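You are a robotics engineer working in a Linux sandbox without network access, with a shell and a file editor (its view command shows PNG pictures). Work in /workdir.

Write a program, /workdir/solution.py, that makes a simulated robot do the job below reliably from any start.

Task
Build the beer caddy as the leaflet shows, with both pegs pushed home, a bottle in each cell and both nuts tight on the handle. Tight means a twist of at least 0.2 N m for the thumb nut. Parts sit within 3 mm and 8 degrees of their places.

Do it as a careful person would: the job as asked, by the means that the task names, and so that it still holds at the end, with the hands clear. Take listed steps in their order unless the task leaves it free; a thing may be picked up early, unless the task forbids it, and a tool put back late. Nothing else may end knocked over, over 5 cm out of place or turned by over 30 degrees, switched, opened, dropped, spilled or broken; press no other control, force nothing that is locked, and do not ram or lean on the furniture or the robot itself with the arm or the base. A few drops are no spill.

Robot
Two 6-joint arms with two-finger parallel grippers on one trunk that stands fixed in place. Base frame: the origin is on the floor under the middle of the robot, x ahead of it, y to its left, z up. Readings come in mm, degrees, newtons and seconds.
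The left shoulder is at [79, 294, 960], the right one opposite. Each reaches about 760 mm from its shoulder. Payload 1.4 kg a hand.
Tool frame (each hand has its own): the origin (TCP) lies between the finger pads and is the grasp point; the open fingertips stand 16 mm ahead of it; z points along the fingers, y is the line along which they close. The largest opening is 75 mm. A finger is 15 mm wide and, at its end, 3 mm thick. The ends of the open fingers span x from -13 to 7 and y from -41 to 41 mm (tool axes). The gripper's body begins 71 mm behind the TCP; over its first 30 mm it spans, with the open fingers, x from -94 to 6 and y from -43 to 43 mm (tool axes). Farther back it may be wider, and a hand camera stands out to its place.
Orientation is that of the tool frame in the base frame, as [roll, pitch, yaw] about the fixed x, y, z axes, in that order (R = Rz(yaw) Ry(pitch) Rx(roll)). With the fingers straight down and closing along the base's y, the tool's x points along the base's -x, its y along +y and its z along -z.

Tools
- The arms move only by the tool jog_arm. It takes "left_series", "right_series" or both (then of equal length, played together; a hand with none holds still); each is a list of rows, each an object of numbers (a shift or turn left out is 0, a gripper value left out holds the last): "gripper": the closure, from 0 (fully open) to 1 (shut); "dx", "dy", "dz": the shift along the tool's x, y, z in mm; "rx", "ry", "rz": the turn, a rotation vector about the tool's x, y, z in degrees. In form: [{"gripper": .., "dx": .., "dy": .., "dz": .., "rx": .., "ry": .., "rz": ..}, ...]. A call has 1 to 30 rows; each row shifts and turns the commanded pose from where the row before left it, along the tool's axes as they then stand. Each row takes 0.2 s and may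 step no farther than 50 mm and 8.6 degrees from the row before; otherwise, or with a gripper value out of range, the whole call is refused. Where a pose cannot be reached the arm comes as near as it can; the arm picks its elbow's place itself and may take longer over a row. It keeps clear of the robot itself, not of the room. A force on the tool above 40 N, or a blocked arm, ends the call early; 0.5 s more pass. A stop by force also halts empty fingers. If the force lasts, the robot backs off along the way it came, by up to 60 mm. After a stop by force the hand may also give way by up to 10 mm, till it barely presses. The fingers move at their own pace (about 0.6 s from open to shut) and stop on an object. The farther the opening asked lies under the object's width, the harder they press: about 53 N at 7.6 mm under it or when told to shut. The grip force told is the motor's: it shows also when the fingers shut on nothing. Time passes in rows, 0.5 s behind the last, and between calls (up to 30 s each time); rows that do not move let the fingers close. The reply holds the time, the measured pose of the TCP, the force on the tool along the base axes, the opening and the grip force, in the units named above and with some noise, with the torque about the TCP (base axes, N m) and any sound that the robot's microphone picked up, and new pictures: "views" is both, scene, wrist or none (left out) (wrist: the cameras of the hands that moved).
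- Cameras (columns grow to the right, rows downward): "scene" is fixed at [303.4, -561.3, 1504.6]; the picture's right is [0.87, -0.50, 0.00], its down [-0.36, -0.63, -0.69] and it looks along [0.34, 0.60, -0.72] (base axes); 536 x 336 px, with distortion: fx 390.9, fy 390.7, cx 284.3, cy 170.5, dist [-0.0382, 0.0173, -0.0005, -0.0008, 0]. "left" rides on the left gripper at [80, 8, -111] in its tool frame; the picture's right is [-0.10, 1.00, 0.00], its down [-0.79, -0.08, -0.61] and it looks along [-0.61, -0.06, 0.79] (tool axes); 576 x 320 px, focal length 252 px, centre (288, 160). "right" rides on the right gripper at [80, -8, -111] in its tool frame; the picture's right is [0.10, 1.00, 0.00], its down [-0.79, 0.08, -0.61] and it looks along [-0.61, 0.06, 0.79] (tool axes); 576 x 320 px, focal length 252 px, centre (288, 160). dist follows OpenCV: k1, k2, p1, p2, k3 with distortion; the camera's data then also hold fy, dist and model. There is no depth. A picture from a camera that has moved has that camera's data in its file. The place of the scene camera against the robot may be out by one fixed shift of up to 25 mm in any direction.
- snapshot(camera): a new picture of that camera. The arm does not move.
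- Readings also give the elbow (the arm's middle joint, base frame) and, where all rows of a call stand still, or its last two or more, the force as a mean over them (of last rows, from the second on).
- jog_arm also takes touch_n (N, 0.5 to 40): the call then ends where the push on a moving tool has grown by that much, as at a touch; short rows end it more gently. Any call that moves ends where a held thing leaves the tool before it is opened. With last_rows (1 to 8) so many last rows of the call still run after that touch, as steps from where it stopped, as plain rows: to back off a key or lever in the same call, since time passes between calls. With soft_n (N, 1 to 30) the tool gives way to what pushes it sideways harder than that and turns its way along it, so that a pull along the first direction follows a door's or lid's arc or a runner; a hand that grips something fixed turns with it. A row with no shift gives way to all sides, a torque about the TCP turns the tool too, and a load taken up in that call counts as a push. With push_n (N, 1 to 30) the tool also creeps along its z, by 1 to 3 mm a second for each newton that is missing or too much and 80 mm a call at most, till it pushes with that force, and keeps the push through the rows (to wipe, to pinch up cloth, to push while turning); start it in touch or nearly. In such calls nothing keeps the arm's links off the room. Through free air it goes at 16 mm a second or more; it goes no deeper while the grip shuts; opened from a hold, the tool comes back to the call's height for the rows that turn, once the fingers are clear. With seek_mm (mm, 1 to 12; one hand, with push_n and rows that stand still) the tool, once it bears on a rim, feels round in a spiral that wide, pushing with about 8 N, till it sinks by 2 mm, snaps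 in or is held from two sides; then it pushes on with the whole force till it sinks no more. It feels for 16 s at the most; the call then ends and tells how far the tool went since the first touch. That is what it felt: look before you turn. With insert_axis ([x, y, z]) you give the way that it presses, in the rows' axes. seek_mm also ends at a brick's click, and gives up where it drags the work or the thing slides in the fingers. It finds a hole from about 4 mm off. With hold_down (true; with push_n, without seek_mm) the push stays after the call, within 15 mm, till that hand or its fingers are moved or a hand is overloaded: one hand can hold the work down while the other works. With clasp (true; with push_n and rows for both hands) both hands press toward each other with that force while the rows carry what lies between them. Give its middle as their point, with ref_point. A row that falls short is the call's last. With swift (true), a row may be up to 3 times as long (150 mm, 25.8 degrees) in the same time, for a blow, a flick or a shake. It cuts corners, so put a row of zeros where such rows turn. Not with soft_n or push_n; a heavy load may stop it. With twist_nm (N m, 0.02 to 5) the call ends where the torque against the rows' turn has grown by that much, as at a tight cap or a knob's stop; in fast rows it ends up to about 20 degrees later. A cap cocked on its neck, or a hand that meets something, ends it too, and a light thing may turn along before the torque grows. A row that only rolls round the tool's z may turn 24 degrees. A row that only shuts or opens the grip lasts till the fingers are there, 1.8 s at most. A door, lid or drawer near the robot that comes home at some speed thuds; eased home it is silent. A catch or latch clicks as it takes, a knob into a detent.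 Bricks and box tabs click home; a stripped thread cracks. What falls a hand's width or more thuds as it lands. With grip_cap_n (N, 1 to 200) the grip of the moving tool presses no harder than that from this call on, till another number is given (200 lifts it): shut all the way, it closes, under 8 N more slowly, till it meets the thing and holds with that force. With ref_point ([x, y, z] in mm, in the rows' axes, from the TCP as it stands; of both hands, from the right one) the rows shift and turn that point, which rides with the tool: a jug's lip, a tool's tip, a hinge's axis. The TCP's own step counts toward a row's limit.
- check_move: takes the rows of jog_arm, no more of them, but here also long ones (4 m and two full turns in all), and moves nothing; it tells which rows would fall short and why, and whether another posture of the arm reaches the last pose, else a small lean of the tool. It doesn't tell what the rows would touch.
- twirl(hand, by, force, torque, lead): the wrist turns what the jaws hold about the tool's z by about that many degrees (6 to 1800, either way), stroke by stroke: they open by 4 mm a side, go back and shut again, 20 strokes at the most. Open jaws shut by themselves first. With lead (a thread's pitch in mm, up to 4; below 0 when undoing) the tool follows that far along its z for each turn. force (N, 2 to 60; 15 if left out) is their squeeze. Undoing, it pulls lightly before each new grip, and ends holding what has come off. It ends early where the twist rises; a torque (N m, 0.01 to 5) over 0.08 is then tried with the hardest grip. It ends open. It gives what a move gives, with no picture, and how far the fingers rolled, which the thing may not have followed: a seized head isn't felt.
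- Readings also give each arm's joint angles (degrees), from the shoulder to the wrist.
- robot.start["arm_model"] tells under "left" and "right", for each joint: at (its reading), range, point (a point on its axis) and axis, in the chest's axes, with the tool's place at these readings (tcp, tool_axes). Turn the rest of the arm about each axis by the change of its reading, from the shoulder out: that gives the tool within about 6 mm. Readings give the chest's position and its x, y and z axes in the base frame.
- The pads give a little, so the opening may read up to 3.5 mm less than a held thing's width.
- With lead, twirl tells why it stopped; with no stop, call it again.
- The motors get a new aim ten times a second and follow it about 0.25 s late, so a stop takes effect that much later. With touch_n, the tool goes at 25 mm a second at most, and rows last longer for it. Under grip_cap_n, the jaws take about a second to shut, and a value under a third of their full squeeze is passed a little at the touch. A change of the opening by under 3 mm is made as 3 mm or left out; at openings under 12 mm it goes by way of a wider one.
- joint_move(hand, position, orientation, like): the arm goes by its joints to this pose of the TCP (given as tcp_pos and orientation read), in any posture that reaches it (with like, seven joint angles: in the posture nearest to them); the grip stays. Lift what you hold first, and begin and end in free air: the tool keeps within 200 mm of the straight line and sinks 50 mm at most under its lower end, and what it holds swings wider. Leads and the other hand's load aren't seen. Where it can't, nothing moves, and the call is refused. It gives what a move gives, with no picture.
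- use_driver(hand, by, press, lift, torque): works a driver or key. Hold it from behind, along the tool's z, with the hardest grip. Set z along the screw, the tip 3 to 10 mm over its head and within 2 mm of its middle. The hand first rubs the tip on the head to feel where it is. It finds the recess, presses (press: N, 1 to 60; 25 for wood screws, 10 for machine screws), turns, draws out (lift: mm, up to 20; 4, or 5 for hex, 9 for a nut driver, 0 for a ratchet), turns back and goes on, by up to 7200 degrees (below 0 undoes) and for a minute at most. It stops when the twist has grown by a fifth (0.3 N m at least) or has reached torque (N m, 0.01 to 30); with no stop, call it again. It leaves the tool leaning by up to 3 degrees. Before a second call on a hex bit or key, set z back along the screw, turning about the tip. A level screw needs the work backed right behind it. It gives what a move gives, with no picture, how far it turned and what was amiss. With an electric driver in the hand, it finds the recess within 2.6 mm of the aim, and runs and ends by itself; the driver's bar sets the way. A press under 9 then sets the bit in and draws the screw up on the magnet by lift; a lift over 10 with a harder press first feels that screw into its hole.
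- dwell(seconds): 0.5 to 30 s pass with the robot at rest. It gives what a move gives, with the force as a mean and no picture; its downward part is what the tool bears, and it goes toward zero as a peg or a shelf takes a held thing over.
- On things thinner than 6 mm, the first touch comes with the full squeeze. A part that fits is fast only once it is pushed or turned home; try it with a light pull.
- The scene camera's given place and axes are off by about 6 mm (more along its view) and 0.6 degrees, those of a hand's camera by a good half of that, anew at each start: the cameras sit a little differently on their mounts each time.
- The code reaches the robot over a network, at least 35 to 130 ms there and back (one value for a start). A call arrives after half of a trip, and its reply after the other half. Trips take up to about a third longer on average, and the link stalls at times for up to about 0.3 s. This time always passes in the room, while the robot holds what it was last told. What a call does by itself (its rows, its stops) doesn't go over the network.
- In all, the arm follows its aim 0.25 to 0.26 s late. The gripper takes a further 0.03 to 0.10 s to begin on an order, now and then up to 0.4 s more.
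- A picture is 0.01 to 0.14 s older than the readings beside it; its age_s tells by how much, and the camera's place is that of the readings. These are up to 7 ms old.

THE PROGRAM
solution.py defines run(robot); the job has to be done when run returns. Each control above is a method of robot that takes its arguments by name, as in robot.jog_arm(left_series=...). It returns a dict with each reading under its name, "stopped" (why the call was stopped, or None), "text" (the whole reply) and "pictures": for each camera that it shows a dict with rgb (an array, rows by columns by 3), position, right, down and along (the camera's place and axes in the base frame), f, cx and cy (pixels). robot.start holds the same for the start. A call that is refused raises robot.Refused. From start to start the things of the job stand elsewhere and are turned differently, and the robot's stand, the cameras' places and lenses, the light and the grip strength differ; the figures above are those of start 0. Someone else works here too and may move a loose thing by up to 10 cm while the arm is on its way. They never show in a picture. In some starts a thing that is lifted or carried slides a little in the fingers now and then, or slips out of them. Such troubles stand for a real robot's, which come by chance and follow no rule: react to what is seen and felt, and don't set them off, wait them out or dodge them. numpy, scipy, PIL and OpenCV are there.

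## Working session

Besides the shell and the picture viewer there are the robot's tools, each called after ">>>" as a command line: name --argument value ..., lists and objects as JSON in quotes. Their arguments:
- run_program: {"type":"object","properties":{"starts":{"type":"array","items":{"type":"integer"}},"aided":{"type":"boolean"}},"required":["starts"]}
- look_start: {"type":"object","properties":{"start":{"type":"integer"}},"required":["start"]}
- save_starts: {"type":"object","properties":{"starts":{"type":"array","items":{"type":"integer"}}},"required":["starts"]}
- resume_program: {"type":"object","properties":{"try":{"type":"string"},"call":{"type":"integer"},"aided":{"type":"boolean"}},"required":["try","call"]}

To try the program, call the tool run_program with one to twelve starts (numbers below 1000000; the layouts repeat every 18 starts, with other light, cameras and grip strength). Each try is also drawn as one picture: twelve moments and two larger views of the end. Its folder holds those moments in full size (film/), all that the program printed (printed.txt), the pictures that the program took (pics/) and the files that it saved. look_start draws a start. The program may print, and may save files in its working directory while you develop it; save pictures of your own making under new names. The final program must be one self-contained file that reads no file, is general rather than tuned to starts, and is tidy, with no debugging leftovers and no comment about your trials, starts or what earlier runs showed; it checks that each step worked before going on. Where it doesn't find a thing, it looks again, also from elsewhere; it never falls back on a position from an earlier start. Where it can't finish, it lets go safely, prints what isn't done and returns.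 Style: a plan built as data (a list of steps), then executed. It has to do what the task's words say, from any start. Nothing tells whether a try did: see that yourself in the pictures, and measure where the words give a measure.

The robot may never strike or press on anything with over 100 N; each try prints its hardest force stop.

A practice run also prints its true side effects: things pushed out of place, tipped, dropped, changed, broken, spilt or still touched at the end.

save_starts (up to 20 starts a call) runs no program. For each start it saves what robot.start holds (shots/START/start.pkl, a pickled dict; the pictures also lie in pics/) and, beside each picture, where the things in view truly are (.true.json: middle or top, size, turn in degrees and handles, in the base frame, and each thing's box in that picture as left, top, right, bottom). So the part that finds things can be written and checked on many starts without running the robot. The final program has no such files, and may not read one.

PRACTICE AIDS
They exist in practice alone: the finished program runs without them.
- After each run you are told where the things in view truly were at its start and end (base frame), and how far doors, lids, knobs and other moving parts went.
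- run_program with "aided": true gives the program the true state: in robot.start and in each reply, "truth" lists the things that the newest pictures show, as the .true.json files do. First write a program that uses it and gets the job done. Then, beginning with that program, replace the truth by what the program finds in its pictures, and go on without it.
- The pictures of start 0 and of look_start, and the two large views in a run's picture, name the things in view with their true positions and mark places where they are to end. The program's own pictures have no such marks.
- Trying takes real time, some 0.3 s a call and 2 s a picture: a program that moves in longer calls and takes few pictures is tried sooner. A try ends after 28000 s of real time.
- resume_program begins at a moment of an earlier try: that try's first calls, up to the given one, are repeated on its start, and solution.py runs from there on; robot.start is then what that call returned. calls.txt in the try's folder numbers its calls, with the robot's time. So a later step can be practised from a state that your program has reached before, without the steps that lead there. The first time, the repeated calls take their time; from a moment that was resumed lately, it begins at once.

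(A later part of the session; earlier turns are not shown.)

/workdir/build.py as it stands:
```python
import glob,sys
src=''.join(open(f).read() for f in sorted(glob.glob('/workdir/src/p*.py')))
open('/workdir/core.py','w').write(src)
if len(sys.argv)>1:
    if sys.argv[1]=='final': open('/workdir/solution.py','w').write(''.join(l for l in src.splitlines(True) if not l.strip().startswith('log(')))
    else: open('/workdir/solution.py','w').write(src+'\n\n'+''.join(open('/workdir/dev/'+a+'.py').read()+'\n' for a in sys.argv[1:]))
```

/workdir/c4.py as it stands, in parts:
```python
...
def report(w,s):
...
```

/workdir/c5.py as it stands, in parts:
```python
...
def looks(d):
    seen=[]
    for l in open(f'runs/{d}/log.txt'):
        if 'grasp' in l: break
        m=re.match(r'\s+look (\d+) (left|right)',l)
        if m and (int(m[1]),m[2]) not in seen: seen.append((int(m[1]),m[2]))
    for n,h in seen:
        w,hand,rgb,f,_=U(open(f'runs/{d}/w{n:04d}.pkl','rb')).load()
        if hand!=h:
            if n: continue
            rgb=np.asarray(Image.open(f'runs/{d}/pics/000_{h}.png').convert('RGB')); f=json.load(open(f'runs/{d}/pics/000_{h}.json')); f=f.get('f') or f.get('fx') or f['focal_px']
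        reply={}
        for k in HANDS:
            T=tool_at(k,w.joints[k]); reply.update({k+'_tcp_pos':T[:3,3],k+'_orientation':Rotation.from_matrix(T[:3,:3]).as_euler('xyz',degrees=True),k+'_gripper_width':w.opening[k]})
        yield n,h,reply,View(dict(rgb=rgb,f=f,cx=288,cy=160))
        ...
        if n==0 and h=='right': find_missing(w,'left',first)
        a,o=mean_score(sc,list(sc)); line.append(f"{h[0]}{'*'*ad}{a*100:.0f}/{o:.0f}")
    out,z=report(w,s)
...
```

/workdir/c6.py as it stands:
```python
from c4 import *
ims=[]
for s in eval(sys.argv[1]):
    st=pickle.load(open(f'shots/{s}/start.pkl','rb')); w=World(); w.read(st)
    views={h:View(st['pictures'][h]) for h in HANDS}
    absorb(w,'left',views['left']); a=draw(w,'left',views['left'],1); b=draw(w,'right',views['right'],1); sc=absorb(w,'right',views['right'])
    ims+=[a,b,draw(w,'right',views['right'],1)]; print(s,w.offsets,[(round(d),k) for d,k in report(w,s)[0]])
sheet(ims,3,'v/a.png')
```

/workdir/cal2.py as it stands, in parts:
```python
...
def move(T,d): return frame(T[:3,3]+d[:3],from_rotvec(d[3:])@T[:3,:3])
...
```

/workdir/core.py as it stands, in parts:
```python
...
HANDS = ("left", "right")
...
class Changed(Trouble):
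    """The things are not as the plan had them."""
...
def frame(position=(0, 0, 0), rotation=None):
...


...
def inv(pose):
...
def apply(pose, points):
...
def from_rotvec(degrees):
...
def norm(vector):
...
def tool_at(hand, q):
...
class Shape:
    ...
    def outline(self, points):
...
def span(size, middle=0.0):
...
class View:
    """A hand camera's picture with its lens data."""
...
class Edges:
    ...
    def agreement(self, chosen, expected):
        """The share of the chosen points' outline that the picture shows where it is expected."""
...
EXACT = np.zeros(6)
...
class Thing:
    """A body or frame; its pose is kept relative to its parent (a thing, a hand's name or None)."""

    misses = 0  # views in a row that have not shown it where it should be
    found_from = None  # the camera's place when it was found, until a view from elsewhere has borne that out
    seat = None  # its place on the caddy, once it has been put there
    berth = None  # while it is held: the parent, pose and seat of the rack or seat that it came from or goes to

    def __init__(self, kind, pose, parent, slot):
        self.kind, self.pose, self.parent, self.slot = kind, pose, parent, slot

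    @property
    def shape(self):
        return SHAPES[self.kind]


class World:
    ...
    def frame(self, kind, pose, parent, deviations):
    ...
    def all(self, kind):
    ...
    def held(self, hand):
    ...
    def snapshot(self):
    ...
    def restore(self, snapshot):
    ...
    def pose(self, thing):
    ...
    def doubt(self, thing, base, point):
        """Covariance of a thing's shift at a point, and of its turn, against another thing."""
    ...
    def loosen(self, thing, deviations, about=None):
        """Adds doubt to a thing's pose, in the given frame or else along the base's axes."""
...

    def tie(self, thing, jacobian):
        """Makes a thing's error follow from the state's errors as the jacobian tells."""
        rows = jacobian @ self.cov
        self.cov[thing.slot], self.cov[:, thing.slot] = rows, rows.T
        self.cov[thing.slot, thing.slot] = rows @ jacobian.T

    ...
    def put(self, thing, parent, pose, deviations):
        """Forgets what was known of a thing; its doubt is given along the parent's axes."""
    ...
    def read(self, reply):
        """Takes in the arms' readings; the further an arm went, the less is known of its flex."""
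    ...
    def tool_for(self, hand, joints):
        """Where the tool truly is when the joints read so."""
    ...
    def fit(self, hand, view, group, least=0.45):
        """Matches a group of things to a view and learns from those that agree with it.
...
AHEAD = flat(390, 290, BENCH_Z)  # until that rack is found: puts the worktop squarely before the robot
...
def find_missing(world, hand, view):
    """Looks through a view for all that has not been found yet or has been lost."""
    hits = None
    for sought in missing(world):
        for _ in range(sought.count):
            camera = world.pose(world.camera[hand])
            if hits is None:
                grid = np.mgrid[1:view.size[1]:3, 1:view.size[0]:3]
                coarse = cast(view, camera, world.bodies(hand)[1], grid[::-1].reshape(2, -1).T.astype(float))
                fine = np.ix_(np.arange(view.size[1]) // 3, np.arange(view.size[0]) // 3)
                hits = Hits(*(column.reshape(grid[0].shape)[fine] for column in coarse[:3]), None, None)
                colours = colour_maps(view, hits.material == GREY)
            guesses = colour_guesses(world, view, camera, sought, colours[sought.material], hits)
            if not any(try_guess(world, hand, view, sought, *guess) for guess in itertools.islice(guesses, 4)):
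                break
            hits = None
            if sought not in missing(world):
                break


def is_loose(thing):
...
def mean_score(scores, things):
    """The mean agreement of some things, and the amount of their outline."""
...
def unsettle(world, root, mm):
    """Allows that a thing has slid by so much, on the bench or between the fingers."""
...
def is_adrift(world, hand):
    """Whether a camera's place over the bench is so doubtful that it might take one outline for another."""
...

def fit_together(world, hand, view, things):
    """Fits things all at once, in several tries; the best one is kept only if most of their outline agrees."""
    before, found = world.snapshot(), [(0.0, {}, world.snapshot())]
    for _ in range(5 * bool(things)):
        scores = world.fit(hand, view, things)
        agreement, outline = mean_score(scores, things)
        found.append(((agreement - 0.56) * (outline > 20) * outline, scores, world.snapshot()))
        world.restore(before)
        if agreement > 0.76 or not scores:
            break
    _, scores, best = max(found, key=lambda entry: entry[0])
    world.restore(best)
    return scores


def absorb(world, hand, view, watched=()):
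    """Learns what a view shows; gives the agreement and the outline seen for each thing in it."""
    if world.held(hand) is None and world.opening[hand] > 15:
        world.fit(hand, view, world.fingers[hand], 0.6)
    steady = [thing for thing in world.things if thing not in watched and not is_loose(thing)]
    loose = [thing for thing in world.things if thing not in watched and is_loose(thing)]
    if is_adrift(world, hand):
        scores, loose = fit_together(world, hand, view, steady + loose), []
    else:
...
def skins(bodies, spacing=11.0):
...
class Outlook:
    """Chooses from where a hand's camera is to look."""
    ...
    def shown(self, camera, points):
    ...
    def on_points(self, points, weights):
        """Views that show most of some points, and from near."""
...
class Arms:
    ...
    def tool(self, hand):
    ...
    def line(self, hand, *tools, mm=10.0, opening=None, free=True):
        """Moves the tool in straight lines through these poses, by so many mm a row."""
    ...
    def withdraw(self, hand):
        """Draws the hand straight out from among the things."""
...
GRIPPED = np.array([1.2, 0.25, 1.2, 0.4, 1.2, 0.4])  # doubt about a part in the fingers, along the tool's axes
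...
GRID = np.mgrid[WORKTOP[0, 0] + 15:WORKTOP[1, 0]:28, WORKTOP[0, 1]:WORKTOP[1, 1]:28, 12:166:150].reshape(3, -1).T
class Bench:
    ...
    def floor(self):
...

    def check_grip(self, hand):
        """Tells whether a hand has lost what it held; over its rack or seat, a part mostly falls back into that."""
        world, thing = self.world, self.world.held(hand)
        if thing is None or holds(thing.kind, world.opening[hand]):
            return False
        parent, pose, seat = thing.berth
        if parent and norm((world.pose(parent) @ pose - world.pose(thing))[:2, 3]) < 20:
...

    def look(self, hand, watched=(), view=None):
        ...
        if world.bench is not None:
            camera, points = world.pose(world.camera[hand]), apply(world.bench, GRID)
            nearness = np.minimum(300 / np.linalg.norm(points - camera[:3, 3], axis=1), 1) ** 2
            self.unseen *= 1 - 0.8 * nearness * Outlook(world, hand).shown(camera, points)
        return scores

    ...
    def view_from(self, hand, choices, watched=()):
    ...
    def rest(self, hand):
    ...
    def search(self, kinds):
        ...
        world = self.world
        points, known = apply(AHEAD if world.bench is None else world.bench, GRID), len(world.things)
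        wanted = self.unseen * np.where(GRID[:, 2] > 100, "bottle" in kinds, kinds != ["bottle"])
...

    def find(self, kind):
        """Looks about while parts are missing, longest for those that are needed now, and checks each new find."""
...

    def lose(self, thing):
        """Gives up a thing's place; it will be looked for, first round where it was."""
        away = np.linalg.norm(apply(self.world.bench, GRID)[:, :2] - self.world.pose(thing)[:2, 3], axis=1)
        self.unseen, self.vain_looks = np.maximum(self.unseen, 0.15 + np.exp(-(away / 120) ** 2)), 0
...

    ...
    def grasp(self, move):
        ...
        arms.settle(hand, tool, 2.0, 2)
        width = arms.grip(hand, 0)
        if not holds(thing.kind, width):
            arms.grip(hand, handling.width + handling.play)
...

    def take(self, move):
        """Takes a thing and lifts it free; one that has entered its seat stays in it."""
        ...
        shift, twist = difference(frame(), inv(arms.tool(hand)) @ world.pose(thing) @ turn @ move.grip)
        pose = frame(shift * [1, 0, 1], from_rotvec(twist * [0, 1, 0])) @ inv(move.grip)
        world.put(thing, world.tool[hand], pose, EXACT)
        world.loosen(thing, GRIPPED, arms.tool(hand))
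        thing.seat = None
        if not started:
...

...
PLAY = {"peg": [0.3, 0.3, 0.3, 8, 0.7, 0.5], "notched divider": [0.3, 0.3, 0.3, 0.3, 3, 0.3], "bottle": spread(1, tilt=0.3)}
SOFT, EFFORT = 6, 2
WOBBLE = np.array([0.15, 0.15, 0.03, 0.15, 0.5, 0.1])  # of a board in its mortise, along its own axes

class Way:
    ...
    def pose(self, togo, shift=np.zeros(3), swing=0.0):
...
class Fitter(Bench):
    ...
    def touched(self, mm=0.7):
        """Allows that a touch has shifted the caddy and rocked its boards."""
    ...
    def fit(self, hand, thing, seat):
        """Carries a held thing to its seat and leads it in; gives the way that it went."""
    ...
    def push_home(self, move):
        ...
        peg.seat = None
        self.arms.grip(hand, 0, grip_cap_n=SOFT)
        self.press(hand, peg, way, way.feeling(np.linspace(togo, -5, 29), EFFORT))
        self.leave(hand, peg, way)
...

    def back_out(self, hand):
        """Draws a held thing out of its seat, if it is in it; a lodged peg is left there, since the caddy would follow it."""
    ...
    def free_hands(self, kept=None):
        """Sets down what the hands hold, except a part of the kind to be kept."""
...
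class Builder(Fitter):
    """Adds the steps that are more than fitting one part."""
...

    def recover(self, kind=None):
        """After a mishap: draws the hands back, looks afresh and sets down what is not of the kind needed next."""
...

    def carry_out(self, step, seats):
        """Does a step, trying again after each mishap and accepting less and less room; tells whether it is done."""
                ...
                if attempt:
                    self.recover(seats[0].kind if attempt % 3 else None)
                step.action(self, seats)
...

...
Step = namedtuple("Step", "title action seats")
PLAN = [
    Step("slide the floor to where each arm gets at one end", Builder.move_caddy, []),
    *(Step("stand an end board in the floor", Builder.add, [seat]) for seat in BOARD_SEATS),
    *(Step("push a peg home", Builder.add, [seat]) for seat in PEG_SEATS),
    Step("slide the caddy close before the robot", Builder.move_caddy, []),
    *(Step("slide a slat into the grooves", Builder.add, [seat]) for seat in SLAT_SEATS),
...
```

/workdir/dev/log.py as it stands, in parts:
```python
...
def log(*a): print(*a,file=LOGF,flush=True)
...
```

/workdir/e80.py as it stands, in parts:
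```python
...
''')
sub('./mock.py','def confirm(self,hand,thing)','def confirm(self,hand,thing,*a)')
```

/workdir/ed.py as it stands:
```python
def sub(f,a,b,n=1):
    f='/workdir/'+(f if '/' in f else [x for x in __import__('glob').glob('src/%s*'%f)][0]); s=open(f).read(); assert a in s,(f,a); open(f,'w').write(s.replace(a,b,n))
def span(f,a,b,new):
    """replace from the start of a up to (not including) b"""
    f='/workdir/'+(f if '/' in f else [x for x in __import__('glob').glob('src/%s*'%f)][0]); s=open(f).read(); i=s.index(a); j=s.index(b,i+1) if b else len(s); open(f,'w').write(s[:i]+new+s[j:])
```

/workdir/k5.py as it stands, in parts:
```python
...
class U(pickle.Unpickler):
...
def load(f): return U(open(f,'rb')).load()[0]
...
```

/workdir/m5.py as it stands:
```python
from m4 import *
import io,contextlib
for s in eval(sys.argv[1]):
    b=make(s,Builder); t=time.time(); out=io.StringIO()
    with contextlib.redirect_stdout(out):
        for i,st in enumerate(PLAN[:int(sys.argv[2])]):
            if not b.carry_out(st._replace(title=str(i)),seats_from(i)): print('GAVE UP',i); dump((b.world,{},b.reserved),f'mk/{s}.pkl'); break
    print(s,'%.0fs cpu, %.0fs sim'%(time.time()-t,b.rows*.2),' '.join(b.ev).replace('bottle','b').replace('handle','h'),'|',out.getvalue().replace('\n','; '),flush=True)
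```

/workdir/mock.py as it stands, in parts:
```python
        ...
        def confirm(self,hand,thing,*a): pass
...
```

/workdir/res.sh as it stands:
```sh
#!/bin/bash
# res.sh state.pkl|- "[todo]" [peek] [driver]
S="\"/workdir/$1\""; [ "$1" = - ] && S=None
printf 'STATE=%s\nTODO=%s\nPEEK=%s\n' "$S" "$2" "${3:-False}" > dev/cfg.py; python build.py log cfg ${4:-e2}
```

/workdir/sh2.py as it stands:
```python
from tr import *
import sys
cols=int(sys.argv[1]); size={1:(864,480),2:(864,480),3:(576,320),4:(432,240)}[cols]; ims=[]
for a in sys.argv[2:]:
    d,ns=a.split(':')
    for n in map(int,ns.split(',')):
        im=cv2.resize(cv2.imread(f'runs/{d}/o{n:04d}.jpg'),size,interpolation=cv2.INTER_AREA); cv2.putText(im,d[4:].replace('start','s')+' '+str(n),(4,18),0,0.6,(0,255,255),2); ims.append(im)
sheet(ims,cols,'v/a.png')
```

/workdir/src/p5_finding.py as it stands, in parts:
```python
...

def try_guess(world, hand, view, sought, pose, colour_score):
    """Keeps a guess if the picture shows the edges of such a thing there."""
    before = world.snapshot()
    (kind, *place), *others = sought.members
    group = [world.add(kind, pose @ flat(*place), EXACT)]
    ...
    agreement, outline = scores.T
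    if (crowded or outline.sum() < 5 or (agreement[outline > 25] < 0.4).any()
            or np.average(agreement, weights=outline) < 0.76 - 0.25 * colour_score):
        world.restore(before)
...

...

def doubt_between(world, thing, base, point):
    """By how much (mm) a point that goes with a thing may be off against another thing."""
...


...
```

```bash
cd /workdir && cat > e82.py <<'E'
from ed import *
span('p5','def fit_together(','def absorb(','''def fit_together(world, hand, view, things):
    """Fits things all at once, in several tries; the best one is kept only if much of their outline agrees."""
    before, found = world.snapshot(), [(1.0, {}, world.snapshot())]
    for _ in range(5 * bool(things)):
        scores = world.fit(hand, view, things)
        merit = sum(max(agreement - 0.56, -0.12) * outline for agreement, outline in scores.values())
        found.append((merit, scores, world.snapshot()))
        world.restore(before)
        if not scores or mean_score(scores, things)[0] > 0.76:
            break
    _, scores, best = max(found, key=lambda entry: entry[0])
    world.restore(best)
    return scores


''')
sub('p4','''    def tie(self, thing, jacobian):''','''    def distrust(self):
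        """Opens the arms' errors to be learnt anew, in case a false match has bent them."""
        for slot in self.offset_slot.values():
            self.cov[slot, slot] += 0.8 ** 2 * np.eye(6)

    def tie(self, thing, jacobian):''')
sub('p4','''    berth = None  # while it is held: the parent, pose and seat of the rack or seat that it came from or goes to
''','''    berth = None  # while it is held: the parent, pose and seat of the rack or seat that it came from or goes to
    grip = None  # the tool's pose in its frame that was aimed at when it was last gripped
''')
sub('p9','''        width = arms.grip(hand, 0)
''','''        width, thing.grip = arms.grip(hand, 0), move.grip
''')
sub('p9','''        pose = frame(shift * [1, 0, 1], from_rotvec(twist * [0, 1, 0])) @ inv(move.grip)
        world.put(thing, world.tool[hand], pose, EXACT)
        world.loosen(thing, GRIPPED, arms.tool(hand))
''','''        self.note_grip(hand, thing, frame(shift * [1, 0, 1], from_rotvec(twist * [0, 1, 0])))
''')
sub('p9','''    def take(self, move):''','''    def note_grip(self, hand, thing, slip=np.eye(4), doubt=1.0):
        """Starts afresh on how a thing sits in the fingers."""
        self.world.put(thing, self.world.tool[hand], slip @ inv(thing.grip), EXACT)
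        self.world.loosen(thing, doubt * GRIPPED, self.arms.tool(hand))

    def take(self, move):''')
span('pb','    def recover(','    def carry_out(','''    def recover(self, kind=None, afresh=False):
        """After a mishap: draws the hands back, looks again and sets down what is not of the kind needed next.

        afresh: what has been learnt about the arms and their grips is put in doubt."""
        for hand in HANDS:
            self.check_grip(hand)
            self.back_out(hand)
            if afresh and self.world.held(hand):
                self.note_grip(hand, self.world.held(hand), doubt=2.0)
        if afresh:
            self.world.distrust()
        self.touched(2.0)
        for hand in HANDS:
            self.arms.withdraw(hand)
            self.look(hand)
            if any(floor.misses for floor in self.world.all("floor")):
                self.rest(hand)
        self.free_hands(kind)

''')
sub('pb','self.recover(seats[0].kind if attempt % 3 else None)','self.recover(seats[0].kind if attempt % 3 else None, afresh=attempt % 3 == 2)')
sub('p9','''        away = np.linalg.norm(apply(self.world.bench, GRID)''','''        away = np.linalg.norm(apply(self.world.bench, GRID)''')
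E
python e82.py && python build.py && grep -n "recover" dev/*.py mock.py m5.py | head; cat > c7.py <<'E'
from c5 import *
import core
d='043_start45'; seq=[(int(m[1]),m[2]) for l in open(f'runs/{d}/log.txt') for m in [re.match(r'\s+look (\d+) (left|right)',l)] if m]
for start in (87,97):
  for net in (0,1):
    w=U(open(f'runs/{d}/w{start:04d}.pkl','rb')).load()[0]; line=[]
    if net: w.distrust()
    for n,h in seq:
        if not start<=n<=113: continue
        w0,hand,rgb,f,_=U(open(f'runs/{d}/w{n:04d}.pkl','rb')).load(); reply={}
        for k in HANDS:
            T=tool_at(k,w0.joints[k]); reply.update({k+'_tcp_pos':T[:3,3],k+'_orientation':Rotation.from_matrix(T[:3,:3]).as_euler('xyz',degrees=True),k+'_gripper_width':w0.opening[k]})
        w.read(reply); ad=is_adrift(w,h); sc=absorb(w,h,View(dict(rgb=rgb,f=f,cx=288,cy=160))); a,o=mean_score(sc,list(sc)); line.append(f"{h[0]}{'*'*ad}{a*100:.0f}/{o:.0f}")
    print(start,net,*line); print('   ',[(round(x),k) for x,k in report(w,45)[0]],w.offsets)
E
OMP_NUM_THREADS=1 python c7.py
```

```text
dev/log.py:108:_recover=Builder.recover
dev/log.py:109:def recover(s,kind=None):
dev/log.py:110:    log('recover',kind)
dev/log.py:111:    try: _recover(s,kind)
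dev/log.py:112:    except Exception as e: log('TROUBLE in recover',repr(e),'>'.join(f.name for f in traceback.extract_tb(e.__traceback__)[1:] if f.name!='g')); raise
dev/log.py:113:Builder.recover=recover
87 0 l79/383 r74/441 r72/412 r89/332 r78/313 l76/283 l76/276 r79/251 r70/450 l82/415 r85/367 r86/348 l83/373 r84/398 r84/416 r88/365
    [(1, 'slat rack'), (22, 'bottle'), (12, 'bottle'), (0, 'floor'), (347, 'handle'), (1, 'bottle'), (1, 'bottle'), (1, 'nut'), (0, 'peg'), (304, 'nut'), (1, 'divider stand'), (1, 'peg')] {'left': array([ 1.3, -0.1,  0.2,  2.2, -0.8, -1.2]), 'right': array([ 2.6,  0.5, -0.3,  3.9,  2.9,  5.2])}
87 1 l*0/0 r*74/433 r69/372 r89/334 r78/312 l*84/282 l83/283 r79/255 r88/463 l77/413 r83/408 r82/385 l77/372 r82/399 r83/419 r86/386
    [(1, 'slat rack'), (1, 'bottle'), (1, 'floor'), (350, 'handle'), (1, 'bottle'), (1, 'bottle'), (3, 'nut'), (1, 'peg'), (1, 'divider stand'), (1, 'peg')] {'left': array([-0.8, -1.2,  1.4,  3. , -0.2, -1.7]), 'right': array([ 2.7,  0.5, -0.4,  3.7,  3.1,  4.9])}
97 0 l82/265 r76/249 r69/446 l77/415 r86/379 r85/342 l79/371 r84/380 r84/418 r88/358
    [(2, 'slat rack'), (36, 'bottle'), (8, 'bottle'), (1, 'floor'), (350, 'handle'), (2, 'bottle'), (2, 'bottle'), (2, 'nut'), (1, 'peg'), (305, 'nut'), (3, 'divider stand'), (2, 'peg')] {'left': array([ 1.1, -0.2,  0.6,  2. , -0.9, -1.4]), 'right': array([ 2.8,  0.4, -0.6,  4.2,  2.9,  4.2])}
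97 1 l*82/265 r*72/241 r86/458 l81/413 r85/378 r86/346 l83/370 r85/374 r85/398 r87/363
    [(1, 'slat rack'), (33, 'bottle'), (8, 'bottle'), (1, 'floor'), (348, 'handle'), (2, 'bottle'), (1, 'bottle'), (2, 'nut'), (1, 'peg'), (305, 'nut'), (0, 'divider stand'), (1, 'peg')] {'left': array([ 0.9, -0.2,  0.5,  2. , -0.9, -0. ]), 'right': array([ 2.4, -1. ,  0.3,  4.7,  2.9,  7.4])}
```

```bash
cd /workdir && sed -i 's/def recover(s,kind=None):/def recover(s,kind=None,afresh=False):/; s/    log(.recover.,kind)/    log("recover",kind,afresh)/; s/try: _recover(s,kind)/try: _recover(s,kind,afresh)/' dev/log.py; grep "look " runs/043_start45/log.txt | sed -n '74,92p' | cut -c1-150; python sh2.py 3 043_start45:141,143,150,158,164,170,172,175,177,189,194,199
```

```text
   look 164 left 0.1s end bo:0.91/104 | missing
   look 166 right 0.4s floor:0.44/52 end bo:0.33/15 bottle:0.11/9 | missing bottle
   look 170 left 0.2s end bo:0.78/56 | missing
   look 172 right 0.4s floor:0.53/74 end bo:0.17/86 bottle:0.35/48 bottle:0.58/10 | missing
   look 174 right 0.3s end bo:0.22/124 bottle:0.28/8 | missing
   look 176 right 0.2s end bo:0.16/104 peg:0.55/18 | missing
   look 178 right 0.2s end bo:0.17/128 | missing
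   look 180 right 0.2s end bo:0.23/120 | missing
   look 182 right 0.2s end bo:0.54/107 | missing
   look 189 right 0.2s end bo:0.51/102 | missing
   look 194 right 0.2s end bo:0.48/102 bottle:0.59/10 | missing
   look 197 right 0.1s end bo:0.52/101 | missing
   look 198 left 0.2s end bo:0.68/53 bottle:0.34/52 bottle:0.29/40 | missing
   look 200 right 0.3s slat:0.56/20 end bo:0.57/95 handle:0.40/5 bottle:0.37/39 | missing
   look 202 right 0.1s end bo:0.15/107 | missing
   look 204 right 0.2s end bo:0.54/100 bottle:0.22/6 bottle:0.51/12 | missing
   look 206 right 0.2s end bo:0.65/48 | missing
   look 208 right 0.1s forked:0.58/6 end bo:0.59/75 | missing
   look 210 right 0.1s end bo:0.64/82 | missing[ WARN:0@0.290] global loadsave.cpp:275 findDecoder imread_('runs/043_start45/o0175.jpg'): can't open/read file: check file path/integrity
Traceback (most recent call last):
  File "/workdir/sh2.py", line 7, in <module>
    im=cv2.resize(cv2.imread(f'runs/{d}/o{n:04d}.jpg'),size,interpolation=cv2.INTER_AREA); cv2.putText(im,d[4:].replace('start','s')+' '+str(n),(4,18),0,0.6,(0,255,255),2); ims.append(im)
cv2.error: OpenCV(4.12.0) /io/opencv/modules/imgproc/src/resize.cpp:4208: error: (-215:Assertion failed) !ssize.empty() in function 'resize'
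```

```bash
cd /workdir && python sh2.py 3 043_start45:143,150,156,158,160,164,170,172,178,182,198,206
```

```text
(no output)
```

View /workdir/v/a.png

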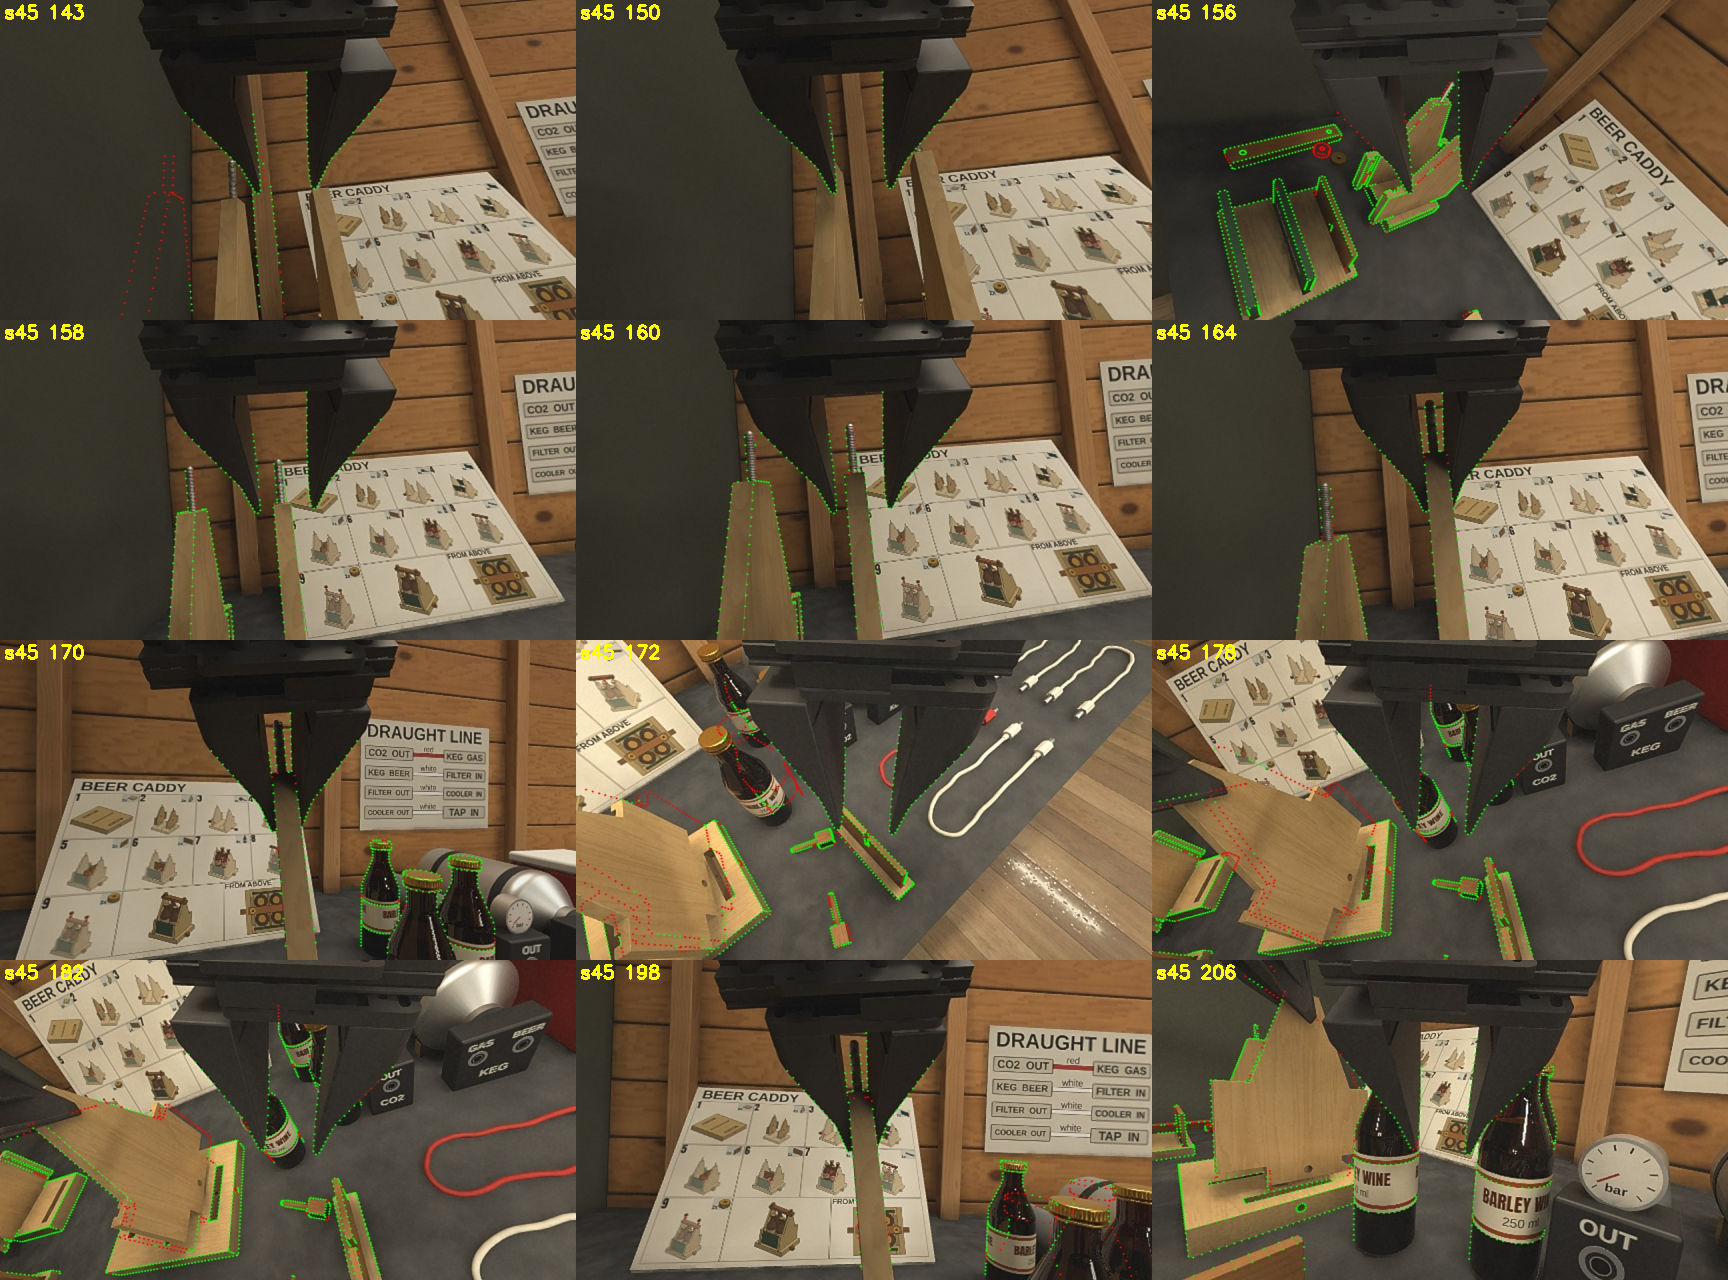

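```bash
cd /workdir && cat > e83.py <<'E'
from ed import *
sub('p9','''    def check_grip(self, hand):''','''    @property
    def grid(self):
        return apply(AHEAD if self.world.bench is None else self.world.bench, GRID)

    def check_grip(self, hand):''')
sub('p9','''            camera, points = world.pose(world.camera[hand]), apply(world.bench, GRID)
            nearness = np.minimum(300 / np.linalg.norm(points - camera[:3, 3], axis=1), 1) ** 2
            self.unseen *= 1 - 0.8 * nearness * Outlook(world, hand).shown(camera, points)
''','''            camera = world.pose(world.camera[hand])
            nearness = np.minimum(300 / np.linalg.norm(self.grid - camera[:3, 3], axis=1), 1) ** 2
            self.unseen *= 1 - 0.8 * nearness * Outlook(world, hand).shown(camera, self.grid)
''')
sub('p9','points, known = apply(AHEAD if world.bench is None else world.bench, GRID), len(world.things)','points, known = self.grid, len(world.things)')
sub('p9','apply(self.world.bench, GRID)[:, :2]','self.grid[:, :2]')
sub('pa','SOFT, EFFORT = 6, 2\n','')
sub('pa','grip_cap_n=SOFT','grip_cap_n=6')
sub('pa','29), EFFORT))','29), effort=2))')
E
python e83.py && python build.py && grep -n "SOFT\|EFFORT" -r src dev/*.py mock.py m5.py; export OMP_NUM_THREADS=1; (python c4.py "[1,45,505,510,516,521,523,531,536,552,9]" | cut -c1-120;  python c5.py 043_start45 040_start25 043_start37 034_start15 | cut -c1-200) & timeout 400 python m5.py "[9]" 30 | tail -5; wait
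```

```text
1 13 16 score 0.00/0 worst 45.7 floor z 4.1 | 
45 14 15 score 0.74/90 worst 2.6 floor z 1.6 | nut:0.48/16
505 14 16 score 0.00/0 worst 19.7 bottle z 1.4 | 
510 6 17 score 0.57/117 worst 23.3 bottle z 5.0 | bottle:0.37/55
516 14 16 score 0.53/120 worst 20.2 bottle z 5.4 | peg:0.03/22
521 14 17 score 0.70/151 worst 15.1 bottle z 1.9 | bottle:0.36/11 nut:0.09/14
523 14 15 score 0.00/0 worst 23.8 bottle z 1.4 | 
531 8 17 score 0.74/157 worst 9.1 floor z 1.7 | nut:0.47/15
536 13 17 score 0.58/61 worst 1.3 peg z 1.6 | handle:0.24/23
552 13 15 score 0.65/94 worst 2.2 bottle z 1.0 | 
9 15 16 score 0.73/68 worst 7.9 floor z 2.0 | nut:0.45/18
043_start45 19 worst 2.0 bottle z 10.6 | l*0/0 r*84/93 l92/317 r*78/139 r84/440 l88/186 l*85/483 l82/110 r79/193 r87/311 l82/318 l88/315 r87/420 l88/266 r83/454 r90/353 l89/362 l84/478 r79/316 l91/350
040_start25 19 worst 7.3 bottle z 5.7 | l*0/0 r*71/147 l*45/401 l*69/237 l*0/0 r*71/441 r86/441
043_start37 17 worst 21.0 handle z 7.9 | l*0/0 r*0/0 l*76/373 l79/461 l80/484 l84/261 l83/369 r*75/118 l80/430 l79/330 l86/360
034_start15 19 worst 532.4 divider stand z 10.9 | l*0/0 r*75/378 l83/302 r70/74 l80/249 l77/551 r85/349 r78/488
9 129s cpu, 1172s sim l:b l:peg r:h r:floor @564,53,89 l:end l:end l:b r:peg r:b r:peg l:peg l:peg l:nut r:end @435,51,133 l:slat l:slat r:notched l:forked r:end @435,28,111 r:peg l:peg l:b r:b r:b r:b r:h r:h l:h r:nut l:nut | 
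```

```bash
cd /workdir && OMP_NUM_THREADS=1 python c6.py "[516,521]"
```

```text
516 {'left': array([-0.94, -0.56,  0.07, -1.01, -0.89,  1.96]), 'right': array([-1.35, -1.71, -0.22,  0.89, -0.7 ,  0.64])} [(1, 'slat rack'), (1, 'bottle'), (1, 'bottle'), (1, 'handle'), (1, 'peg'), (2, 'peg'), (1, 'nut'), (0, 'nut'), (16, 'floor'), (20, 'bottle')]
521 {'left': array([ 0.61, -0.56,  0.28,  0.94,  2.06, -0.57]), 'right': array([-0.06,  0.33, -0.33, -0.17, -0.79,  1.01])} [(0, 'slat rack'), (1, 'bottle'), (0, 'bottle'), (15, 'bottle'), (0, 'handle'), (0, 'peg'), (0, 'peg'), (0, 'nut'), (0, 'divider stand'), (1, 'nut')]
```

View /workdir/v/a.png

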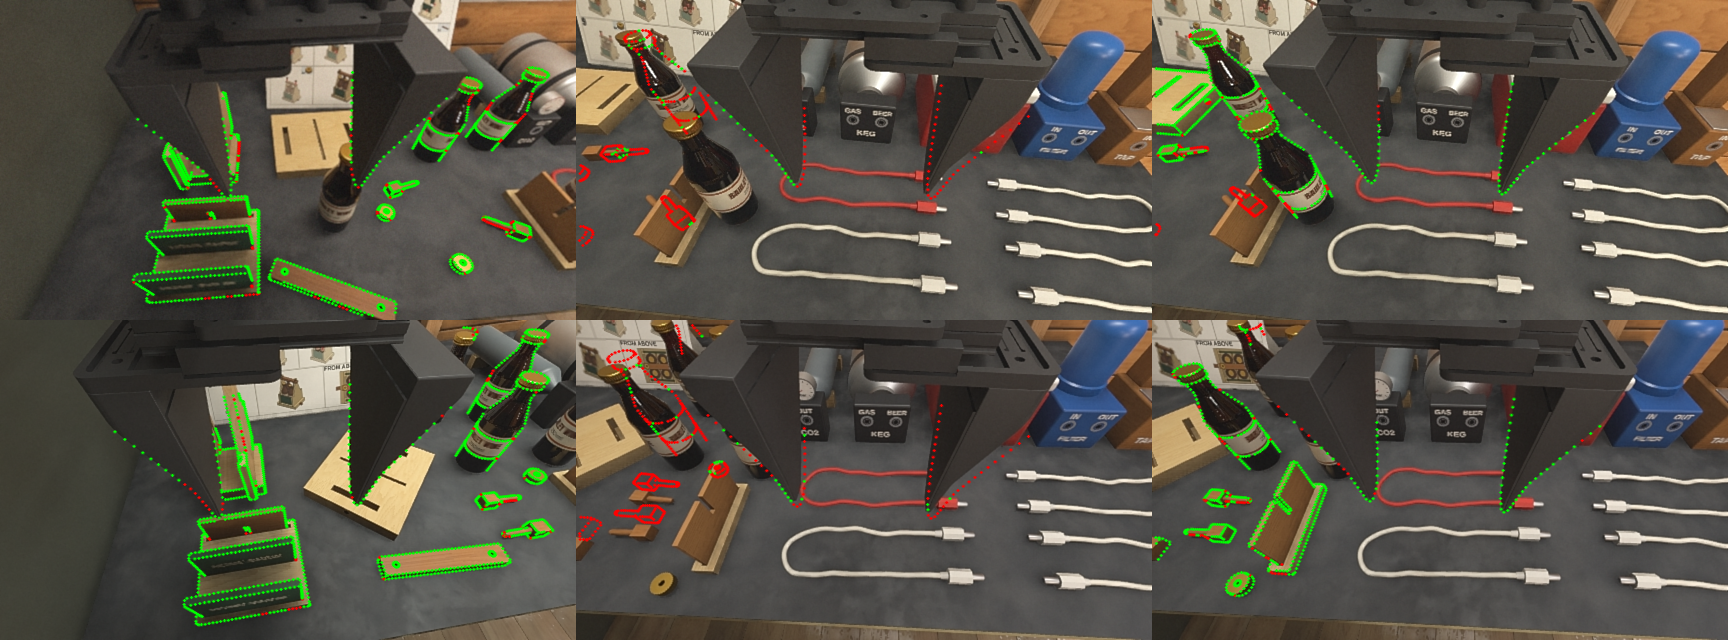

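```bash
cd /workdir && cat > e84.py <<'E'
from ed import *
sub('p5','[(1.0, {}, world.snapshot())]','[(8.0, {}, world.snapshot())]')
sub('p5','max(agreement - 0.56, -0.12)','max(agreement - 0.6, -0.12)')
sub('p5','''    before = world.snapshot()
    (kind, *place), *others = sought.members''','''    before, least = world.snapshot(), max(0.76 - 0.25 * colour_score, 0.67 * is_adrift(world, hand))
    (kind, *place), *others = sought.members''')
sub('p5','''    if (crowded or outline.sum() < 5 or (agreement[outline > 25] < 0.4).any()
            or np.average(agreement, weights=outline) < 0.76 - 0.25 * colour_score):''','''    if crowded or outline.sum() < 5 or (agreement[outline > 25] < 0.4).any() or np.average(agreement, weights=outline) < least:''')
# move the two helpers before their first use
s=open('src/p5_finding.py').read(); i=s.index('def doubt_between('); j=s.index('def fit_together('); blk=s[i:j]; s=s[:i]+s[j:]; s=s.replace('def try_guess(',blk+'def try_guess('); open('src/p5_finding.py','w').write(s)
E
python e84.py && python build.py && export OMP_NUM_THREADS=1; (python c4.py "[*range(18),*range(500,521)]" > c4e.txt; python c5.py $(cat la.txt) > c5a.txt 2>&1) & (python c4.py "[45,*range(521,559)]" > c4f.txt; python c5.py $(cat lb.txt) > c5b.txt 2>&1); wait; cat c4e.txt c4f.txt | awk '{split($5,a,"/"); if (a[1]<0.66 || $7>4) print}' | cut -c1-120; for f in "c4c.txt c4d.txt" "c4e.txt c4f.txt"; do cat $f | awk '{s+=$3} END {print s/NR}'; done; cat c5a.txt c5b.txt | awk '$2<19 || $4>3' | sed 's/_start/s/' | cut -c1-170
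```

```text
1 13 16 score 0.00/0 worst 38.3 nut z 2.4 | 
9 15 16 score 0.73/68 worst 7.9 floor z 2.0 | nut:0.45/18
15 13 18 score 0.74/369 worst 427.4 divider stand z 2.6 | divide:0.43/25 notche:0.04/49
501 14 16 score 0.77/383 worst 417.1 divider stand z 0.7 | notche:0.12/30
505 14 16 score 0.00/0 worst 19.7 bottle z 1.4 | 
510 5 15 score 0.00/0 worst 46.5 bottle z 5.3 | 
515 15 17 score 0.80/159 worst 402.7 divider stand z 1.8 | divide:0.26/7
516 14 16 score 0.00/0 worst 24.6 bottle z 1.8 | 
517 15 17 score 0.71/462 worst 380.8 divider stand z 2.2 | notche:0.01/55
519 11 13 score 0.87/100 worst 429.3 divider stand z 1.2 | 
521 14 17 score 0.70/151 worst 15.1 bottle z 1.9 | bottle:0.36/11 nut:0.09/14
523 14 15 score 0.00/0 worst 23.8 bottle z 1.4 | 
531 7 17 score 0.00/0 worst 21.4 floor z 1.6 | 
535 16 18 score 0.83/196 worst 380.8 divider stand z 1.4 | 
536 13 17 score 0.00/0 worst 42.7 floor z 2.5 | 
552 13 15 score 0.00/0 worst 34.8 floor z 1.8 | 
16.8077
16.7564
032s1 19 worst 13.0 bottle z 8.7 | l*0/0 r*0/0 l*75/437 l85/336 l82/554 l84/383 l80/426 l90/356 l71/322 r*60/347 l79/482
032s2 19 worst 5.8 peg z 1.9 | l*0/0 r*83/114 r*71/252
032s8 19 worst 5.0 bottle z 7.1 | l*0/0 r*85/453 l*82/86 l76/271 r*80/346 r74/98
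034s15 19 worst 532.4 divider stand z 10.9 | l*0/0 r*75/378 l83/302 r70/74 l80/249 l77/551 r85/349 r78/488
040s25 19 worst 10.0 bottle z 12.6 | l*0/0 r*71/147 l*45/401 l*62/169 l*0/0 r*74/549 r72/443
040s27 19 worst 76.5 handle z 6.2 | l*0/0 r*75/317 l93/311 r*82/417 r83/397
039s30 19 worst 5.5 peg z 6.3 | l*0/0 r*73/230 r*84/370 l86/255 l88/373 l86/323 r*83/469
043s37 17 worst 21.0 handle z 7.9 | l*0/0 r*0/0 l*76/373 l79/461 l80/484 l84/261 l83/369 r*75/118 l80/430 l79/330 l86/360
```

```bash
cd /workdir && sed -n '/^class Outlook/,$p' src/p6_planning.py; grep -n "def look" -A22 mock.py | head -60; grep -n "PLAN" m5.py mock.py dev/*.py | cut -c1-140
```

```text
class Outlook:
    """Chooses from where a hand's camera is to look."""

    def __init__(self, world, hand, **room):
        self.world, self.hand, self.room = world, hand, Room(world, hand, **room)
        self.mount, self.solids = world.camera[hand].pose, Solids(Room(world, hand).bodies + [(TRUNK, frame())])
        self.screen = Solids([(shape, inv(self.mount) @ pose) for shape, pose in self.room.gripper[:3] + self.room.load])

    def shown(self, camera, points):
        local = apply(inv(camera), points)
        shown = (np.abs(local[:, :2]) < local[:, 2:] * [1.05, 0.57]).all(1) & (local[:, 2] > 50)
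        shown[shown] = self.screen.in_sight(np.zeros(3), local[shown])
        shown[shown] = self.solids.in_sight(camera[:3, 3], points[shown])
        return shown

    def telling(self, camera, thing, point):
        """The information that a picture would give on a thing's shift and turn at a point."""
        pose = self.world.pose(thing)
        places, tangents, labels = thing.shape.edge_points(apply(inv(pose), camera[:3, 3]))
        places, tangents = apply(pose, places), tangents @ pose[:3, :3].T
        shown = self.shown(camera, places)
        rays, labels = places[shown] - camera[:3, 3], labels[shown]
        pull = np.cross(unit(rays), tangents[shown]) * 252 / (rays @ camera[:3, 2:3])
        effect = np.c_[pull, np.radians(np.cross(places[shown] - point, pull))]
        weight = thing.shape.spacing / 10 / (0.12 + 0.015 * np.bincount(labels, minlength=1)[labels])
        return (effect.T * weight) @ effect + np.eye(6) * 1e-3

    def choose(self, point, cost, farthest=420):
        """Joint angles from which the camera faces a point, in the order of their cost."""
        world, random, found = self.world, self.world.random, []

        def judge(sight):
            azimuth, elevation, distance, across, down, roll = sight
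            line = rot("z", azimuth) @ rot("y", elevation)
            turn = line @ rot("y", 90) @ rot("z", 90 + roll) @ rot("y", across) @ rot("x", down)
            camera = frame(point - distance * line[:, 0], turn)
            joints = world.joints_to(self.hand, camera @ inv(self.mount))
            if joint_room(joints) > 4 and distance > 110 and self.room.clearance(joints) > 24:
                way = norm((joints - world.joints[self.hand]) * LEVERS)
                found.append((cost(camera) + way / 4000, tuple(sight), joints))

        for _ in range(4000):
            if len(found) < 50:
                judge(random.uniform([-120, 5, 130, -38, -22, -40], [120, 85, farthest, 38, 22, 40]))
        for _ in range(70 * bool(found)):
            best = sorted(found, key=lambda entry: entry[0])[random.integers(min(3, len(found)))]
            judge(best[1] + random.normal(size=6) * [8, 6, 20, 8, 6, 10])
        return [joints for *_, joints in sorted(found, key=lambda entry: entry[0])]

    def on_pair(self, thing, bases, point, weights):
        """Views that tell most on how a thing's point stands to the others; weights tell what matters."""
        known = np.linalg.inv(self.world.doubt(thing, bases[0], point) + np.eye(6) * 1e-4)

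        def cost(camera):
            noise = np.linalg.inv(self.telling(camera, thing, point))
            noise += np.linalg.inv(sum(self.telling(camera, base, point) for base in bases))
            ray = point - camera[:3, 3]
            noise[:3, :3] += (ray @ ray * np.eye(3) + 30 * np.outer(ray, ray)) * 0.0005 ** 2
            return np.log(np.diag(np.linalg.inv(known + np.linalg.inv(noise))) @ np.square(weights)) / 2

        return self.choose(point, cost)

    def on_points(self, points, weights):
        """Views that show most of some points, and from near."""
        def cost(camera):
            nearness = np.minimum(330 / np.linalg.norm(points - camera[:3, 3], axis=1), 1) ** 2
            return -np.log((weights * nearness) @ self.shown(camera, points) + 1e-3)

        return self.choose(points[self.world.random.choice(len(points), p=weights / weights.sum())], cost)
9:        def look(self,hand,watched=(),view=None): self.rows+=2; return {}
10-        def confirm(self,hand,thing,*a): pass
11-        def sits(self,thing,seat,*a): return thing.kind!='peg' or left_to_go(seat,thing.pose)<2
12-        def creep(self):
13-            for p in self.world.all('peg'):
14-                if p.seat: p.pose=short_of(p.seat,8)
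15-        def tighten(self,seats): super().tighten(seats); self.creep()
16-        def turn_nut(self,*a): return [1.0]
17-        def slide(self,move):
18-            super().slide(move); self.creep(); F=self.world.pose(self.floor); self.ev.append('@%.0f,%.0f,%.0f'%(*F[:2,3],yaw_of(F)))
19-        def watch(self,hand,thing,way):
20-            self.doubt_of=lambda t,p,n=[1]:(n.pop() if n else 0,np.ones(6)); return super().watch(hand,thing,way)
21-        def grasp(self,move):
22-            self.width=HANDLING[move.thing.kind].width; self.ev.append(move.hand[0]+':'+move.thing.kind.split()[0]); return super().grasp(move)
23-    b=B(R); w=b.world; A=b.arms; b.ev=[]; tr=truth(s)
24-    w.bench=[T for n,T in tr if n=='slat rack'][0]
25-    stand=[T for n,T in tr if n=='divider stand'][0]
26-    for S,P in((SOUGHT[0],w.bench),(SOUGHT[2],stand)):
27-        r=w.add(S.members[0][0],P,EXACT)
28-        for k,*p in S.members[1:]: w.add(k,flat(*p),EXACT,r)
29-    rnd=np.random.default_rng(s)
30-    for n,T in tr:
31-        if n in('floor','bottle','handle','peg','nut'): w.add(n,T@flat(0,0,0,180*(n=='peg')*rnd.integers(2)),EXACT)
m5.py:6:        for i,st in enumerate(PLAN[:int(sys.argv[2])]):
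dev/cfg.py:2:TODO=range(len(PLAN))
dev/e2.py:9:            if not b.carry_out(PLAN[i],seats_from(i)): print('GAVE UP at',i); break
dev/e2.py:10:        if i==len(PLAN)-1 or not STATE: b.clear_hands()
dev/log.py:101:    i=[k for k,x in enumerate(PLAN) if x is step][0]
```

```bash
cd /workdir && cat > e85.py <<'E'
from ed import *
sub('p9','''    def lose(self, thing):''','''    def survey(self, _seats):
        """Finds the parts; then both cameras learn their places anew on all of them, so that no early mismatch lasts."""
        world = self.world
        self.find("floor")
        world.distrust()
        for thing in world.things:
            if thing.parent is None:
                unsettle(world, thing, 3)
        for count, hand in enumerate(HANDS * 5):
            if count < 4 or is_adrift(world, hand):
                points = skins([(thing.shape, world.pose(thing)) for thing in world.things if not is_loose(thing)], 40.0)
                weights = np.concatenate([np.full(len(own), world.random.random()) for own in points])
                self.view_from(hand, Outlook(world, hand).on_points(np.vstack(points), weights))
        if any(is_adrift(world, hand) for hand in HANDS):
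            raise Changed("the cameras do not agree on where the parts are")

    def lose(self, thing):''')
sub('pc','''PLAN = [
''','''PLAN = [
    Step("find the parts", Builder.survey, []),
''')
sub('pb','''                    self.recover(seats[0].kind if attempt % 3 else None, afresh=attempt % 3 == 2)''','''                    self.recover(seats[0].kind if attempt % 3 else None, afresh=attempt % 3 == 2)''')
sub('./mock.py','''        def confirm(self,hand,thing,*a): pass
''','''        def confirm(self,hand,thing,*a): pass
''')
sub('./m5.py','for i,st in enumerate(PLAN[:int(sys.argv[2])]):','for i,st in list(enumerate(PLAN[:int(sys.argv[2])]))[1:]:')
E
python e85.py && python build.py && sed -n 98,108p dev/log.py; cat > c8.py <<'E'
from k5 import *
import glob
f=sorted(glob.glob('runs/043_start47/s*.pkl'))[0]; b=load(f); w=b.world
for hand in HANDS*2:
    t=time.time(); points = skins([(thing.shape, w.pose(thing)) for thing in w.things if not is_loose(thing)], 40.0)
    weights = np.concatenate([np.full(len(own), w.random.random()) for own in points]); O=Outlook(w, hand)
    v=O.on_points(np.vstack(points), weights); cam=w.tool_for(hand,v[0])@O.mount
    print(hand,len(weights),len(v),cam[:3,3],cam[:3,2],[(t.kind[:7],int(O.shown(cam,p).sum())) for t,p in zip([t for t in w.things if not is_loose(t)],points)],time.time()-t,is_adrift(w,hand))
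E
OMP_NUM_THREADS=1 python c8.py; ./res.sh - "range(len(PLAN))"
```

```text
Fitter.watch=watch
_carry=Builder.carry_out
def carry_out(s,step,seats):
    i=[k for k,x in enumerate(PLAN) if x is step][0]
    def action(b,seats):
        try: step.action(b,seats)
        except Exception as e:
            log('TROUBLE',i,repr(e),'>'.join(f.name for f in traceback.extract_tb(e.__traceback__)[1:] if f.name!='g')); save(b,'trouble %d'%i); raise
    ok=_carry(s,step._replace(action=action,title='%d'%i),seats); save(s,'step %d %s'%(i,ok)); return ok
Builder.carry_out=carry_out
_recover=Builder.recover
left 411 86 [ 487.4  151.3 1043.7] [ 0.2  0.6 -0.7] [('slat ra', 12), ('slat', 5), ('slat', 4), ('forked ', 9), ('board r', 6), ('end boa', 60), ('end boa', 39), ('floor', 0), ('divider', 0), ('notched', 0)] 0.2559075355529785 False
right 411 97 [471.3  20.3 992.6] [ 0.1  0.9 -0.4] [('slat ra', 9), ('slat', 6), ('slat', 6), ('forked ', 12), ('board r', 3), ('end boa', 58), ('end boa', 43), ('floor', 0), ('divider', 0), ('notched', 0)] 0.4869256019592285 False
left 411 90 [ 449.   221.6 1110.1] [ 0.6  0.4 -0.7] [('slat ra', 1), ('slat', 0), ('slat', 4), ('forked ', 9), ('board r', 7), ('end boa', 54), ('end boa', 56), ('floor', 0), ('divider', 0), ('notched', 0)] 1.0280158519744873 False
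right 411 93 [402.6 -96.3 924.3] [ 0.5  0.7 -0.5] [('slat ra', 5), ('slat', 0), ('slat', 10), ('forked ', 13), ('board r', 7), ('end boa', 42), ('end boa', 30), ('floor', 37), ('divider', 0), ('notched', 0)] 0.2565767765045166 False
```

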